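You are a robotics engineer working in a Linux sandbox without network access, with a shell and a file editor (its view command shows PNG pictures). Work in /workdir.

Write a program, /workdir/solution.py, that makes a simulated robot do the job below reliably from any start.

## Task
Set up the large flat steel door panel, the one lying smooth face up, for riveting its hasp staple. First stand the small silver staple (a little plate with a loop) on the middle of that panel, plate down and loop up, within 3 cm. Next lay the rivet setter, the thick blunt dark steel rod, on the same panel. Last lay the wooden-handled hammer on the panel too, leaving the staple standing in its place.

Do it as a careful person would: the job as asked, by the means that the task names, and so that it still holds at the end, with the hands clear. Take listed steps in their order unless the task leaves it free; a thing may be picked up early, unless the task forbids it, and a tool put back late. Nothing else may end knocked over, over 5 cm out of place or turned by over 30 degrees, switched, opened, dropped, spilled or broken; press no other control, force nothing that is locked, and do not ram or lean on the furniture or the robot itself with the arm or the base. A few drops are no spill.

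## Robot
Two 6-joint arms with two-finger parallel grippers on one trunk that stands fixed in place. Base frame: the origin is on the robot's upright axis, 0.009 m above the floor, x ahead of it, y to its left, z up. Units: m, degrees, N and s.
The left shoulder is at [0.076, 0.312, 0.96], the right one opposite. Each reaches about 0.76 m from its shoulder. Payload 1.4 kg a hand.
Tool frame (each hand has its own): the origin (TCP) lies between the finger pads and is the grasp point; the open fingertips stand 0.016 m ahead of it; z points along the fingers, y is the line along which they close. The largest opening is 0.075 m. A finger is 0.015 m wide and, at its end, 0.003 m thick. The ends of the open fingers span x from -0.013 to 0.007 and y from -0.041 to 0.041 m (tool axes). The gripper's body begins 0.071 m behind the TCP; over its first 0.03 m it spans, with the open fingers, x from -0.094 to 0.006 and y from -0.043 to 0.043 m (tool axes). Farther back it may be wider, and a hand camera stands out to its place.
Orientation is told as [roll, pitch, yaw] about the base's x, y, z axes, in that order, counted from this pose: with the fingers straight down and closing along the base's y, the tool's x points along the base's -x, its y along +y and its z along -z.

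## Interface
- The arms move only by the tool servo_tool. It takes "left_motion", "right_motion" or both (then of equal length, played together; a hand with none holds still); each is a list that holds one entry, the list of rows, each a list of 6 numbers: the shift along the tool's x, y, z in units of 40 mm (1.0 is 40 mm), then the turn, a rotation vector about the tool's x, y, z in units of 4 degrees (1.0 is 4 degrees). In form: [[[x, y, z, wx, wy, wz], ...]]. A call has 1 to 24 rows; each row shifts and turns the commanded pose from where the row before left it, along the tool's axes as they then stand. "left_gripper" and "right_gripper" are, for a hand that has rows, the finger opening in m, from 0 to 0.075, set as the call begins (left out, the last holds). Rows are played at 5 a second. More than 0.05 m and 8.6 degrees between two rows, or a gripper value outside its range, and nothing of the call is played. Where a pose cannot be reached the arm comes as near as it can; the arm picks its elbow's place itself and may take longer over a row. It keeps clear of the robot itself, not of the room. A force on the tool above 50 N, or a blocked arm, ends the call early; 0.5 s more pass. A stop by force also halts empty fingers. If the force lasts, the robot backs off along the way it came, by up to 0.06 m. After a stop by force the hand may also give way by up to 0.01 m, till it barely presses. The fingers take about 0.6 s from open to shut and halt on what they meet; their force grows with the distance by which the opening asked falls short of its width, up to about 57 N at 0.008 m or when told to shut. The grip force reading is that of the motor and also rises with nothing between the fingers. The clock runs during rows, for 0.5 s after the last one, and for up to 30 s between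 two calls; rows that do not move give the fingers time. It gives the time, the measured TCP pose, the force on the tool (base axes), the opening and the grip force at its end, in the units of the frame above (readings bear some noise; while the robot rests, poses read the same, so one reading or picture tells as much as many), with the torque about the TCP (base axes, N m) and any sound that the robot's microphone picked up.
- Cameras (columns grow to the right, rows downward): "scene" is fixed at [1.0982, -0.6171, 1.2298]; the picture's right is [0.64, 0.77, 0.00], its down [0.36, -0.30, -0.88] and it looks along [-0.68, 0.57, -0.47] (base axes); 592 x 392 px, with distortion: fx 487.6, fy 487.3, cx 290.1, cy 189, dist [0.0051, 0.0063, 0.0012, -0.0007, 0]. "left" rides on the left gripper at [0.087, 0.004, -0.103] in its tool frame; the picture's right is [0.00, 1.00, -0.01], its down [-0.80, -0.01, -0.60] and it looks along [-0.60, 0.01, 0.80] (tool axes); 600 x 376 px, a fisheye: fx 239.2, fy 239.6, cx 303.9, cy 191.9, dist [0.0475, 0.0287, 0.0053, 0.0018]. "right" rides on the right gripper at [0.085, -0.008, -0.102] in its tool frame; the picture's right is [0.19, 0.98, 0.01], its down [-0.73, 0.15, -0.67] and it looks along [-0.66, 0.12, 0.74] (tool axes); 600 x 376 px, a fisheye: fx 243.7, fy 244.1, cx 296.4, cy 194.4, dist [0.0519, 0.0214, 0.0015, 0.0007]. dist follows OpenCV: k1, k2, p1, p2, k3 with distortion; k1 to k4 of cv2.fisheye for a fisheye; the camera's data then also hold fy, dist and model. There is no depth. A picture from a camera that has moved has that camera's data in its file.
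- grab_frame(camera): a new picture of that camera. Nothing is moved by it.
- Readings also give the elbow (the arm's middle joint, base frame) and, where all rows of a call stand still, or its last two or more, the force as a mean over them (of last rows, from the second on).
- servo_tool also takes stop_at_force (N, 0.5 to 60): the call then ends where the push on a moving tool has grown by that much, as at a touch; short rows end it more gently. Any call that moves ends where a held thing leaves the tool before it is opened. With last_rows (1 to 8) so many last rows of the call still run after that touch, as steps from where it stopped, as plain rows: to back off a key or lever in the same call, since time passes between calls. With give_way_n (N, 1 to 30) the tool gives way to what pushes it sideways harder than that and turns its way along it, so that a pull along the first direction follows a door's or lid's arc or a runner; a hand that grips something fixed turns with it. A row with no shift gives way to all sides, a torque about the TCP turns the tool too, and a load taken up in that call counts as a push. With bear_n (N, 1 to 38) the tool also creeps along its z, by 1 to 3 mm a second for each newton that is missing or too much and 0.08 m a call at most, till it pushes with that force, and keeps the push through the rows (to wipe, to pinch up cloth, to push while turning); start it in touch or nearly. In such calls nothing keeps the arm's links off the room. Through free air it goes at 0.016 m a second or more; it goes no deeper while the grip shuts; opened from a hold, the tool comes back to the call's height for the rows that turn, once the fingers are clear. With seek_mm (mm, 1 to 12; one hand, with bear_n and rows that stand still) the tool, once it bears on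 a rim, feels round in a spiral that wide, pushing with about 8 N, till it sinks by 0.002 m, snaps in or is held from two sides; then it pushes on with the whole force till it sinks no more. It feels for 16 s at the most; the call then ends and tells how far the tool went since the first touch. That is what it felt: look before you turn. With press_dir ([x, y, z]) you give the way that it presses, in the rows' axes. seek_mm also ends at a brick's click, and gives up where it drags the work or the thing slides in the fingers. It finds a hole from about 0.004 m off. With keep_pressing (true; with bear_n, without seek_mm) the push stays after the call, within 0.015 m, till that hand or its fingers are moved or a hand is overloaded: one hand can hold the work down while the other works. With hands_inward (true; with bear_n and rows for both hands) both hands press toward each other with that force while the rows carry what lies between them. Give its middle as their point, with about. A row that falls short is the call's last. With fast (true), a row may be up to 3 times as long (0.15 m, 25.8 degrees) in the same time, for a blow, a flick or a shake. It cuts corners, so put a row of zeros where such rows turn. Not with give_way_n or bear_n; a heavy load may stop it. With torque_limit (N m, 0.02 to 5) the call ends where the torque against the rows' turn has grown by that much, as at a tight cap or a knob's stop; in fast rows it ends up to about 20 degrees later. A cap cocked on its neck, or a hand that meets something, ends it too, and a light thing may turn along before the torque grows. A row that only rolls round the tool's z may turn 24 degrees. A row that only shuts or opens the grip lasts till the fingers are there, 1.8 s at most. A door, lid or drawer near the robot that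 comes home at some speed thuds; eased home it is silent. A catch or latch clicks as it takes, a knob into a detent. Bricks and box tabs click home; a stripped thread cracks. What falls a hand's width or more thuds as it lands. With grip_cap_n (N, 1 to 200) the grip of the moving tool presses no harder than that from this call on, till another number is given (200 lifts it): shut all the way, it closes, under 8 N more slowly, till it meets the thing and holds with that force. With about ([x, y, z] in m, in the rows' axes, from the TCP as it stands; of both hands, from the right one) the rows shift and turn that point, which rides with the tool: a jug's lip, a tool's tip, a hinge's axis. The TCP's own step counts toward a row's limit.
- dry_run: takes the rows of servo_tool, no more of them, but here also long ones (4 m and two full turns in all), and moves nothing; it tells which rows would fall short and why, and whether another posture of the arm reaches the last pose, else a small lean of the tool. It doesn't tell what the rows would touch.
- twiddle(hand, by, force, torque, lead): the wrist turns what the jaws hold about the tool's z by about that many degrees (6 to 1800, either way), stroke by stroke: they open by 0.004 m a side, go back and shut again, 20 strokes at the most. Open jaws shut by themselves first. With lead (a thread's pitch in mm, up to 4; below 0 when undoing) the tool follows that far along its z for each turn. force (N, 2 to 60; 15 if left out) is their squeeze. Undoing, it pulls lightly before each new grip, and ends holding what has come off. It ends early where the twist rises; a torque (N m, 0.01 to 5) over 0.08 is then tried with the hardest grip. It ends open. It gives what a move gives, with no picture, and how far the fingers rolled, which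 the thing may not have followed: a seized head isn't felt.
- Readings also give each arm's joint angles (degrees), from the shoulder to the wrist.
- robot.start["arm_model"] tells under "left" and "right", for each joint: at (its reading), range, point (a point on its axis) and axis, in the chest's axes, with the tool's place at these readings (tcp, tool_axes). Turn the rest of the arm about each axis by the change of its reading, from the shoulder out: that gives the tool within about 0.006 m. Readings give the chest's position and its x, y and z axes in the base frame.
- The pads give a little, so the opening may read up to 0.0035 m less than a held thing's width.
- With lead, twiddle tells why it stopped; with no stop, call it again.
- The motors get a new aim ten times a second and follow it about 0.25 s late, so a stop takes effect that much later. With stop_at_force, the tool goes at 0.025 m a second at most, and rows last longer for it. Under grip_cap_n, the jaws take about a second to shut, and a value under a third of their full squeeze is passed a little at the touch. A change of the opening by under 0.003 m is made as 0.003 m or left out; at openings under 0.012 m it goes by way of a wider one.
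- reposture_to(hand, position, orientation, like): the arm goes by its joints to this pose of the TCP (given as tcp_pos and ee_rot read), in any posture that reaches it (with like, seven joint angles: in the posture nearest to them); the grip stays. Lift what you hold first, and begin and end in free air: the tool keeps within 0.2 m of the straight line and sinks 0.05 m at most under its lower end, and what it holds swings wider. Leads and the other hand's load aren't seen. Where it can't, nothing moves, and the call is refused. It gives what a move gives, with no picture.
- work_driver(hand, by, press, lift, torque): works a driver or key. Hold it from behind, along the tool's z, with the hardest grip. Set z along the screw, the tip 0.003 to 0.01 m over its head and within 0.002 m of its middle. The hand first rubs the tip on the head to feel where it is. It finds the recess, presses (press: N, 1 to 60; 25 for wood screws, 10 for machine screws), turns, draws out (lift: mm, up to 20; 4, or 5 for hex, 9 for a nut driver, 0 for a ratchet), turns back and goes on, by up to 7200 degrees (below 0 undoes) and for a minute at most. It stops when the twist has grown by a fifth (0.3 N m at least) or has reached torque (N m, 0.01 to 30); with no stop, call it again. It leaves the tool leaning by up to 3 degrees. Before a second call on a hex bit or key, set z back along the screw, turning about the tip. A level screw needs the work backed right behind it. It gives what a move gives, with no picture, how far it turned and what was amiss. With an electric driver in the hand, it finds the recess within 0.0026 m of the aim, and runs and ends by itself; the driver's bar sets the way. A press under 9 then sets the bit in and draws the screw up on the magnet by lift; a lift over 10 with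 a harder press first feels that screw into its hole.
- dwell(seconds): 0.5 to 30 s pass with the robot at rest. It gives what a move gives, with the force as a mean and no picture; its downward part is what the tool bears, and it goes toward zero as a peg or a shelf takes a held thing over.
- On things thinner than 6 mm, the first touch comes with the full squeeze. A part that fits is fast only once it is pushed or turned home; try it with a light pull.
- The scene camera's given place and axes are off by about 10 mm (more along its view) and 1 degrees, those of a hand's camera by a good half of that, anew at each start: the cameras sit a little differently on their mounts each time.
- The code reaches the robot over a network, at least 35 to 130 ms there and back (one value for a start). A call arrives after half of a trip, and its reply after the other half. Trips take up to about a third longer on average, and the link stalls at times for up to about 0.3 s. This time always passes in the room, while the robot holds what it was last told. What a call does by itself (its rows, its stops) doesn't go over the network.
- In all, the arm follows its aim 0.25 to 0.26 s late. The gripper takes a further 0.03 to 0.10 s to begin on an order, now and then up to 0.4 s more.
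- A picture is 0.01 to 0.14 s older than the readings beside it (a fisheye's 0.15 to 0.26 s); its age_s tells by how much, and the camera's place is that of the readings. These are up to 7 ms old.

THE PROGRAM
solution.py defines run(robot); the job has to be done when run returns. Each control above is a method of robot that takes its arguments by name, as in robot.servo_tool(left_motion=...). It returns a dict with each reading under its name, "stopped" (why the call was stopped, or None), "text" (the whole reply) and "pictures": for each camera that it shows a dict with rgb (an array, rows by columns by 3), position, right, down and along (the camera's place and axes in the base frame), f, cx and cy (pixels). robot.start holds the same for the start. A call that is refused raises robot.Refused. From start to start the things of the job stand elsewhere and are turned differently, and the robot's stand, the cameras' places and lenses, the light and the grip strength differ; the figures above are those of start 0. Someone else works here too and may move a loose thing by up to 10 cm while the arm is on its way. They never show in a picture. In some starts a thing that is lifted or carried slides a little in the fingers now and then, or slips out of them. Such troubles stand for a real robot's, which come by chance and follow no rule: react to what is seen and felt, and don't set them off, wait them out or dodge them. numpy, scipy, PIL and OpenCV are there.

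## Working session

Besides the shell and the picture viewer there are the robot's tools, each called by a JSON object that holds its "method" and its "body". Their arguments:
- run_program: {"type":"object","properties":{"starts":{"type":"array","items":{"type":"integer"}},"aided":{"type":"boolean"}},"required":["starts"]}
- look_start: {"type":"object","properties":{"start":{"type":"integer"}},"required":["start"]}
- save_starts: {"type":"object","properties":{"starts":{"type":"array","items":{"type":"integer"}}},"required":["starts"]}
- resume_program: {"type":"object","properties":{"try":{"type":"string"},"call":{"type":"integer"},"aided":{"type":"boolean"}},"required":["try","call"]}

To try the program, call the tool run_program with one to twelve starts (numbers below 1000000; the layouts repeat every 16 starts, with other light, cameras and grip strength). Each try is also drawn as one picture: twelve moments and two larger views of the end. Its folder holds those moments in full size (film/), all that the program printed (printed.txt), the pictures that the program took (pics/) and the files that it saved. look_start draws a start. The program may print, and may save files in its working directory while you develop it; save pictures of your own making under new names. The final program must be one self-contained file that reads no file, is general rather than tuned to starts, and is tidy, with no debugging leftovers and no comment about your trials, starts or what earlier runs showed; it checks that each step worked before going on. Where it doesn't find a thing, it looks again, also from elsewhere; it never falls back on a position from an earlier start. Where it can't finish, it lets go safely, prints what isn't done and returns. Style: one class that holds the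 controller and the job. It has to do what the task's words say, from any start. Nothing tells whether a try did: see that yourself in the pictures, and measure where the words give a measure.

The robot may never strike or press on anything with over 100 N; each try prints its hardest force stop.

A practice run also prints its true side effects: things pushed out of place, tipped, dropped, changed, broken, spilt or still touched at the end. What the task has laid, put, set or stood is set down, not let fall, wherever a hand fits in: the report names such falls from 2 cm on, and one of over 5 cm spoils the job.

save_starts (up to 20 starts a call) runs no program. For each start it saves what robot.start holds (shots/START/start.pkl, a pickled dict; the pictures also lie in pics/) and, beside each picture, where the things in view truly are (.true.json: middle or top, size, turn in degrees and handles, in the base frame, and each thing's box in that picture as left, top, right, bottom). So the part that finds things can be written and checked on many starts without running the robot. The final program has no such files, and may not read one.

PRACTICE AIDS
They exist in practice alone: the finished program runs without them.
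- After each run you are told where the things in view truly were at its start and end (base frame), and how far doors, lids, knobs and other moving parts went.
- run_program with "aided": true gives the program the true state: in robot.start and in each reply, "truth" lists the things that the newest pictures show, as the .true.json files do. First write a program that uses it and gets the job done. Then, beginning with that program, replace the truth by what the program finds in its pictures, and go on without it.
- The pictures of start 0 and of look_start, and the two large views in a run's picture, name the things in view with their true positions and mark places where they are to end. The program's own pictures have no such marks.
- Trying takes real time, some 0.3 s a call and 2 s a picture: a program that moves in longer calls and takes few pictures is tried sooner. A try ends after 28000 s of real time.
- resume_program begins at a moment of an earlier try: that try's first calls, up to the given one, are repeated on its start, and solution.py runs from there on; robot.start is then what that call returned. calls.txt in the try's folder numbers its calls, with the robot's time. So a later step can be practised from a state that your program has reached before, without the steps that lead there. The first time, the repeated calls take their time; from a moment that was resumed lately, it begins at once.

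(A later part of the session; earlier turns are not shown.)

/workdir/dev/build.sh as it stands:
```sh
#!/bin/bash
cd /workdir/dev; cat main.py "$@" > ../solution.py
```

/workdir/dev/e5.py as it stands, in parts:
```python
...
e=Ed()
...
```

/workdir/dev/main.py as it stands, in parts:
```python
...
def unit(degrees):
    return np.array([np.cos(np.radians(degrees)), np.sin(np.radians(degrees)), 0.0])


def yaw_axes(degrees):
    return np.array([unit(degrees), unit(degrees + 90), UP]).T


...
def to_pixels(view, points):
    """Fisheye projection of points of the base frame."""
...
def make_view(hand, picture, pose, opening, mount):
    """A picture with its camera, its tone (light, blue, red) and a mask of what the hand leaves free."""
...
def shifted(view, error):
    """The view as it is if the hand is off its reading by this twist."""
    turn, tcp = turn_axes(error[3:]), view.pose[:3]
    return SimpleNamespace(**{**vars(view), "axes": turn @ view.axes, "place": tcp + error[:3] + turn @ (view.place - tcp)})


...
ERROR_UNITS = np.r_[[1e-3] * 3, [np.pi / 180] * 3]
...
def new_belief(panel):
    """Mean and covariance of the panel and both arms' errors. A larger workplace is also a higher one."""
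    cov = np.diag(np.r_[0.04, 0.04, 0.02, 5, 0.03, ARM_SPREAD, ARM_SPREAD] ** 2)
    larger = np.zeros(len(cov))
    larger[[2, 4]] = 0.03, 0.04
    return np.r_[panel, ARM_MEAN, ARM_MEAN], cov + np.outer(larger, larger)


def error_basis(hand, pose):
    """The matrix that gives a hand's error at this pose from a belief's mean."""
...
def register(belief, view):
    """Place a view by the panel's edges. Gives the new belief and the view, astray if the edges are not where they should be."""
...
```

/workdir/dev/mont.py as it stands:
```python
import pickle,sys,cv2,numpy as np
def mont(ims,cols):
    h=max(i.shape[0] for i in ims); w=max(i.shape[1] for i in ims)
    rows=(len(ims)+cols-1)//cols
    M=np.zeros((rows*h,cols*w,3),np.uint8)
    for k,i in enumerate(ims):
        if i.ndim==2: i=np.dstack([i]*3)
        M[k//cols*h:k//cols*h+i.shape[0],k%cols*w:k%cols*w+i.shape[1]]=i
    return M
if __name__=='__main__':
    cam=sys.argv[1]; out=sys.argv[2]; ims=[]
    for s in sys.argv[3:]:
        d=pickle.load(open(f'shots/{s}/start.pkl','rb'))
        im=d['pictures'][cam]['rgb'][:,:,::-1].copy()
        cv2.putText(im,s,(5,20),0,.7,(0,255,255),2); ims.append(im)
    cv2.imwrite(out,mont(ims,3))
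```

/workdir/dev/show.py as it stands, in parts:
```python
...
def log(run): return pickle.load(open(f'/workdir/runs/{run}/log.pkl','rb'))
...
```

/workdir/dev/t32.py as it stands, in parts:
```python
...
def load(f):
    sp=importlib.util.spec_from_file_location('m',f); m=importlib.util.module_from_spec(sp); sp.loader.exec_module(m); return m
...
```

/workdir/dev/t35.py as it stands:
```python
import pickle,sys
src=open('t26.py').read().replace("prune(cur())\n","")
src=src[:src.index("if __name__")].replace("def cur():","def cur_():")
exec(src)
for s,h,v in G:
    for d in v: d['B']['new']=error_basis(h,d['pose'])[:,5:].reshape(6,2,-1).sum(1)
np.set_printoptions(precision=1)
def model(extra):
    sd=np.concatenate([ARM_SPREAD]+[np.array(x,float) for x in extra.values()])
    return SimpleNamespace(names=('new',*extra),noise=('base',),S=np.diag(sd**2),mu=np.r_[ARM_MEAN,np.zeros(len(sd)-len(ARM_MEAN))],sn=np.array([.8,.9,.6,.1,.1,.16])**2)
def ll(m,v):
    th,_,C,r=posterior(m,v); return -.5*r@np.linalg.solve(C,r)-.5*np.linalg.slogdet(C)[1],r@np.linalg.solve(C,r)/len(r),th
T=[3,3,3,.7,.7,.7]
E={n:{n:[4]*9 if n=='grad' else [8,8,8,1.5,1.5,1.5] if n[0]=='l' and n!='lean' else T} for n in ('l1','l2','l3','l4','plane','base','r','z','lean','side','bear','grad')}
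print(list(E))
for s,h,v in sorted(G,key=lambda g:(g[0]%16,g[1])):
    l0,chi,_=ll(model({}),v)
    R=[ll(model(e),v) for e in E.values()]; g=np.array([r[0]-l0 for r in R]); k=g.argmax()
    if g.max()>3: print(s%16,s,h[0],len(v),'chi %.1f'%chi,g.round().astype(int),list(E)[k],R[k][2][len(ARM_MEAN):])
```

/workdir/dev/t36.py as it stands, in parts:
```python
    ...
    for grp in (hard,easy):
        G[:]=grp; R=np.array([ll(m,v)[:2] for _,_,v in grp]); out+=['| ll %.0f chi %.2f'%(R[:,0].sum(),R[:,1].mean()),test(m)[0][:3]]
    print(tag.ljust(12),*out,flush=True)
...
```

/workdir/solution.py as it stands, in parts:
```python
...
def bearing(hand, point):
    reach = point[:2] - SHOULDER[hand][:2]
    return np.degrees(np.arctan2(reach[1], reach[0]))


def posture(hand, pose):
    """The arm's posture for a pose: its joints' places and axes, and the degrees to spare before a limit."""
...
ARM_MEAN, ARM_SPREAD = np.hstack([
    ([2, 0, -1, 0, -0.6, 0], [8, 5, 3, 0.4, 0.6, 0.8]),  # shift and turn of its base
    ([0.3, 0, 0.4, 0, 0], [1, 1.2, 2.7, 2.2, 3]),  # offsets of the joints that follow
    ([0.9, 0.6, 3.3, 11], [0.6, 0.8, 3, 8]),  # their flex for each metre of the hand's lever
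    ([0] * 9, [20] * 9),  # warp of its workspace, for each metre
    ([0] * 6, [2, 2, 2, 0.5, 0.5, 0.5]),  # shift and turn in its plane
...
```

View /workdir/dev/a.png

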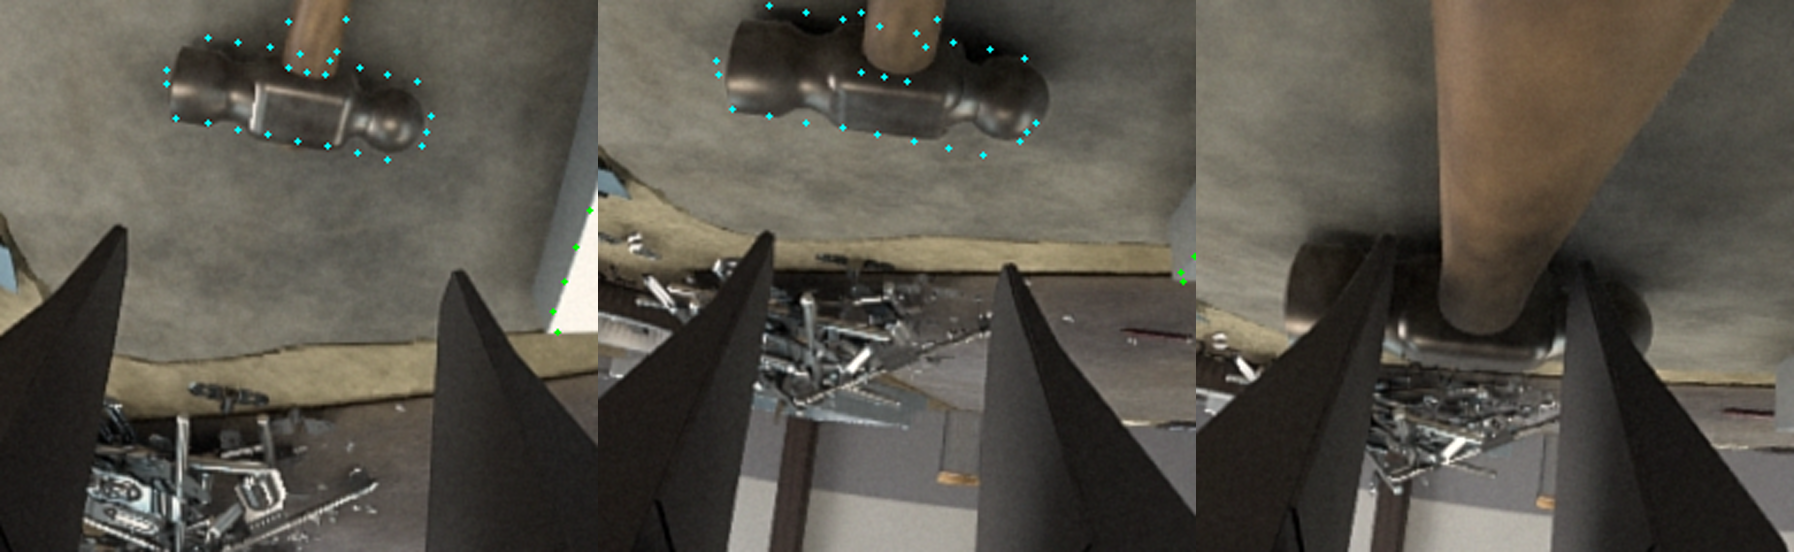

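```bash
cd /workdir/dev; cat > t40.py <<'EOF'
from show import *
import json
from scipy.optimize import least_squares
np.set_printoptions(suppress=True,precision=1,linewidth=200)
L=log('023_start244'); mount={l['cam']:l['mount'] for l in L if 'mount' in l}; b=new_belief(next(l['placed'][2] for l in L if 'placed' in l)); print(mount['right']*1e3)
for i,l in enumerate(L[:22]): b,v=register(b,make_view(l['cam'],l['pic'],l['pose'],l['opening'],mount[l['cam']]))
pic=json.load(open('../runs/024_start244/pics/131_right.json')); pic['rgb']=cv2.imread('../runs/024_start244/pics/131_right.png')[...,::-1]
g=dict(cam='right',pic=pic,pose=np.array([0.543, -0.3384, 0.7769,3.0, -43.6, -10.7]),opening=.0413)
k=1.024; o=np.array([.452,-.3245,.742])+.119*k*unit(-7); A=yaw_axes(-7)
# picked pixels in the montage: face end, ball end, cheek top corners (near-left, near-right, far-left, far-right)
pts=np.array([[0,-45,14],[0,45,14],[-9.5,-16.5,26],[-9.5,16.5,26],[9.5,-16.5,26],[9.5,16.5,26]])*k/1e3@A.T+o
ims=[]
for l,px in ((L[20],[(173,82),(424,124),(258,86),(349,98),(252,132),(343,146)]),(L[21],[(727-598,62),(1047-598,98),(843-598,88),(945-598,98),(843-598,124),(942-598,135)]),(g,[(1287-1196,300),(1651-1196,327),(1406-1196,335),(1553-1196,352),(1415-1196,353),(1540-1196,368)])):
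    px=np.array(px)/2.3+[170,60]; v=make_view('right',l['pic'],l['pose'],l['opening'],mount['right']); e=error_basis('right',v.pose)@b[0]
    r=least_squares(lambda t:(to_pixels(shifted(v,np.r_[t,e[3:]+[0,0,.02]]),pts)-px).ravel(),e[:3])
    print(v.pose*[1e3,1e3,1e3,1,1,1],'believed',e/ERROR_UNITS,'true',r.x*1e3,'res',r.fun)
print(b[0][:5]*[1e3,1e3,1e3,1,100]); print(b[0][5:].reshape(2,-1)[1])
EOF
python3 t40.py
```

```text
[  6.1   0.4 -11. ]
[ 583.7 -334.4  870.6    1.5  -14.6   -6.1] believed [-20.4  -8.5  -3.7  -1.    6.1   0.2] true [-20.1  -4.7  -2. ] res [ 1.7 -1.3 -1.   0.5 -0.7 -1.5  2.2  1.5 -1.6 -0.3 -0.9  1.1]
[ 549.4 -333.   846.     2.6  -43.   -10.3] believed [-13.6  -8.7 -13.7  -1.1   6.1  -0.2] true [ -0.6  -0.  -12.8] res [ 6.3 -1.1 -0.8  1.7 -5.1 -1.8  4.3  1.4 -5.  -1.   0.3  0.9]
[ 543.  -338.4  776.9    3.   -43.6  -10.7] believed [-14.3  -9.9 -14.4  -1.    6.1  -0.2] true [  5.6   1.2 -13.1] res [ 5.4 -6.9  2.3  0.6 -1.   2.5 -1.3  2.8 -3.1  0.2 -1.7  0.4]
[493.7  -5.1 774.7 -84.4 102.2]
[  7.5  -1.4  -1.8  -0.4  -0.5  -0.3   1.2  -1.7   6.1  -0.9  -0.5   1.2   0.3   1.7  11.2 -24.1 -18.1  13.8   9.2 -13.7  14.6  12.   16.5  -7.1   0.1  -0.4  -0.3  -0.1   0.1   0.3   0.8   0.9  -2.7
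  -0.1   0.1  -0. ]
```

```bash
cd /workdir/dev; cat > t41.py <<'EOF'
src=open('t35.py').read(); exec(src[:src.index("T=[3,3")])
np.set_printoptions(precision=1)
hard=[g for g in G if g[0] in(212,228) or (g[0],g[1]) in((13,'left'),(15,'left'),(6,'left'),(223,'left'))]
for s,h,v in hard:
    for d in v:
        a=posture(h,d['pose']); j=a.joints; E=np.eye(3); pl=yaw_axes(bearing(h,j[3])); P=block_diag(pl,pl)*ERROR_UNITS
        d['B']['cuff']=P*(np.linalg.norm(j[2]-j[0])-.4)/.1
        d['B']['sq']=P*((np.linalg.norm(j[2]-j[0])-.4)/.1)**2
    for tag,e in [('now',{}),('joint',dict(joint=[8]*6,sh=[40,40,40,2,2,2])),('links',dict(l2=[30,30,30,5,5,5],l3=[30,30,30,5,5,5],sh=[40,40,40,2,2,2])),('cuff',dict(cuff=[10,10,10,1,1,1])),('lean',dict(lean=[10,10,10,1,1,1]))]:
        m=model(e)
        if tag!='now': m.S[15:30,15:30]*=1e-6
        l,chi,th=ll(m,v); print(s,h[0],tag.ljust(6),'ll %.0f chi %.2f'%(l,chi),th[len(ARM_SPREAD):][:12])
EOF
OMP_NUM_THREADS=1 timeout 560 python3 t41.py
```

```text
6 l now    ll -195 chi 1.00 []
6 l joint  ll -224 chi 1.31 [ 0.7  0.6 -2.6  4.2 -1.3 -3.5  4.4  0.9 -5.1 -0.1 -0.2  0. ]
6 l links  ll -218 chi 0.99 [-6.2  1.6  0.2  0.7  1.   0.1 -4.3  1.6 14.9 -0.3  1.   0.3]
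6 l cuff   ll -200 chi 1.09 [-6.9 -1.7  0.9  0.3 -0.2 -0.3]
6 l lean   ll -217 chi 1.26 [-1.4  1.3 -0.9  0.1 -0.4 -0.3]
13 l now    ll -248 chi 2.18 []
13 l joint  ll -292 chi 2.80 [-0.8  2.9 -2.5  2.2 -0.7  1.8  3.3  4.1  4.5  0.2 -0.7 -0. ]
13 l links  ll -271 chi 2.16 [-1.5 -0.2 -7.5  0.5  1.7 -0.9 -3.7 -0.2  8.3 -0.1  0.7  0. ]
13 l cuff   ll -277 chi 2.65 [-1.7 -4.4  0.1 -0.   0.1 -0.3]
13 l lean   ll -277 chi 2.66 [ 2.7 -0.9 -0.3  0.7  0.4 -0.2]
15 l now    ll -252 chi 2.10 []
15 l joint  ll -396 chi 4.20 [-1.   6.  -6.9  6.5  0.4 -2.7  1.3  8.6 11.3 -0.6 -0.1 -0.1]
15 l links  ll -259 chi 1.83 [-12.8   1.6  -9.3   0.9   2.4  -0.7  -7.8   1.6  22.2  -0.8   1.2   0.5]
15 l cuff   ll -316 chi 3.08 [-13.1  -5.9   2.5   0.3   0.1  -0.5]
15 l lean   ll -397 chi 4.30 [ 6.   0.3  2.9  0.8  0.  -0. ]
212 l now    ll -333 chi 2.98 []
212 l joint  ll -379 chi 3.54 [ 1.6 -2.9  1.6 -3.4 -2.2  1.2 -9.4 -3.2 -6.8  0.5  0.3  0.1]
212 l links  ll -315 chi 2.39 [  1.6   1.1   0.6  -0.7  -1.7   1.4  -2.    1.1 -11.3   0.2  -1.6   0.4]
212 l cuff   ll -342 chi 3.10 [-3.3  2.4 -1.6  0.2 -0.5  0.9]
212 l lean   ll -362 chi 3.38 [-1.  -1.2  2.3 -0.6  0.   0.1]
212 r now    ll -194 chi 1.57 []
212 r joint  ll -278 chi 2.88 [-0.1  2.4 -4.8  6.8 -1.  -1.9  7.7 -1.5 -2.  -0.4  0.7 -0. ]
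212 r links  ll -207 chi 1.34 [-15.9   3.5  -4.9   0.8   1.8  -0.7  -2.9   3.5  32.6  -0.7   1.2  -0.2]
212 r cuff   ll -207 chi 1.75 [-14.6  -5.6   4.2   0.2  -0.1  -0.4]
212 r lean   ll -258 chi 2.62 [-4.8 -3.7  3.3  0.2 -0.1  0.3]
223 l now    ll -153 chi 1.46 []
223 l joint  ll -235 chi 3.10 [-1.1  3.4 -3.5  4.6  1.2 -3.3  5.8  8.7  4.5 -0.7 -0.1 -0.1]
223 l links  ll -161 chi 1.12 [-10.8   2.4  -5.3   1.1   2.   -0.3  -9.2   2.4  17.5  -0.1   1.3   0.3]
223 l cuff   ll -184 chi 2.15 [-10.4  -3.8   1.1   0.7  -0.1  -0.5]
223 l lean   ll -217 chi 2.86 [-4.6 -2.4  0.1  0.5  0.  -0.3]
228 l now    ll -274 chi 2.02 []
228 l joint  ll -307 chi 2.39 [  1.9  -2.8   1.   -3.1  -2.2   2.1 -11.5  -6.2  -5.7   0.5   0.5   0.1]
228 l links  ll -259 chi 1.49 [  0.8   1.1  -0.5  -0.7  -1.7   1.3  -2.4   1.1 -11.1  -0.4  -1.7   0.6]
228 l cuff   ll -286 chi 2.16 [-2.7  0.7 -1.4 -0.  -0.5  0.4]
228 l lean   ll -296 chi 2.31 [-0.3  0.5  0.5 -0.6  0.1  0.3]
228 r now    ll -177 chi 1.23 []
228 r joint  ll -281 chi 2.85 [ 0.1  0.9 -1.4  4.8 -1.5 -1.8 11.1 -3.3  2.7 -0.4  0.8  0. ]
228 r links  ll -233 chi 1.73 [-13.1  -0.1   0.3   0.4   1.5  -0.4  -3.6  -0.1  19.5  -0.5   1.6  -0.4]
228 r cuff   ll -222 chi 1.93 [-7.3 -2.9  3.5  0.1  0.9  0. ]
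228 r lean   ll -226 chi 1.99 [-6.  -3.9  2.8  0.  -0.1  0.6]
```

```bash
cd /workdir/dev; ./build.sh tracer.py; cp main.py old/main_v6.py
```

```text
(no output)
```

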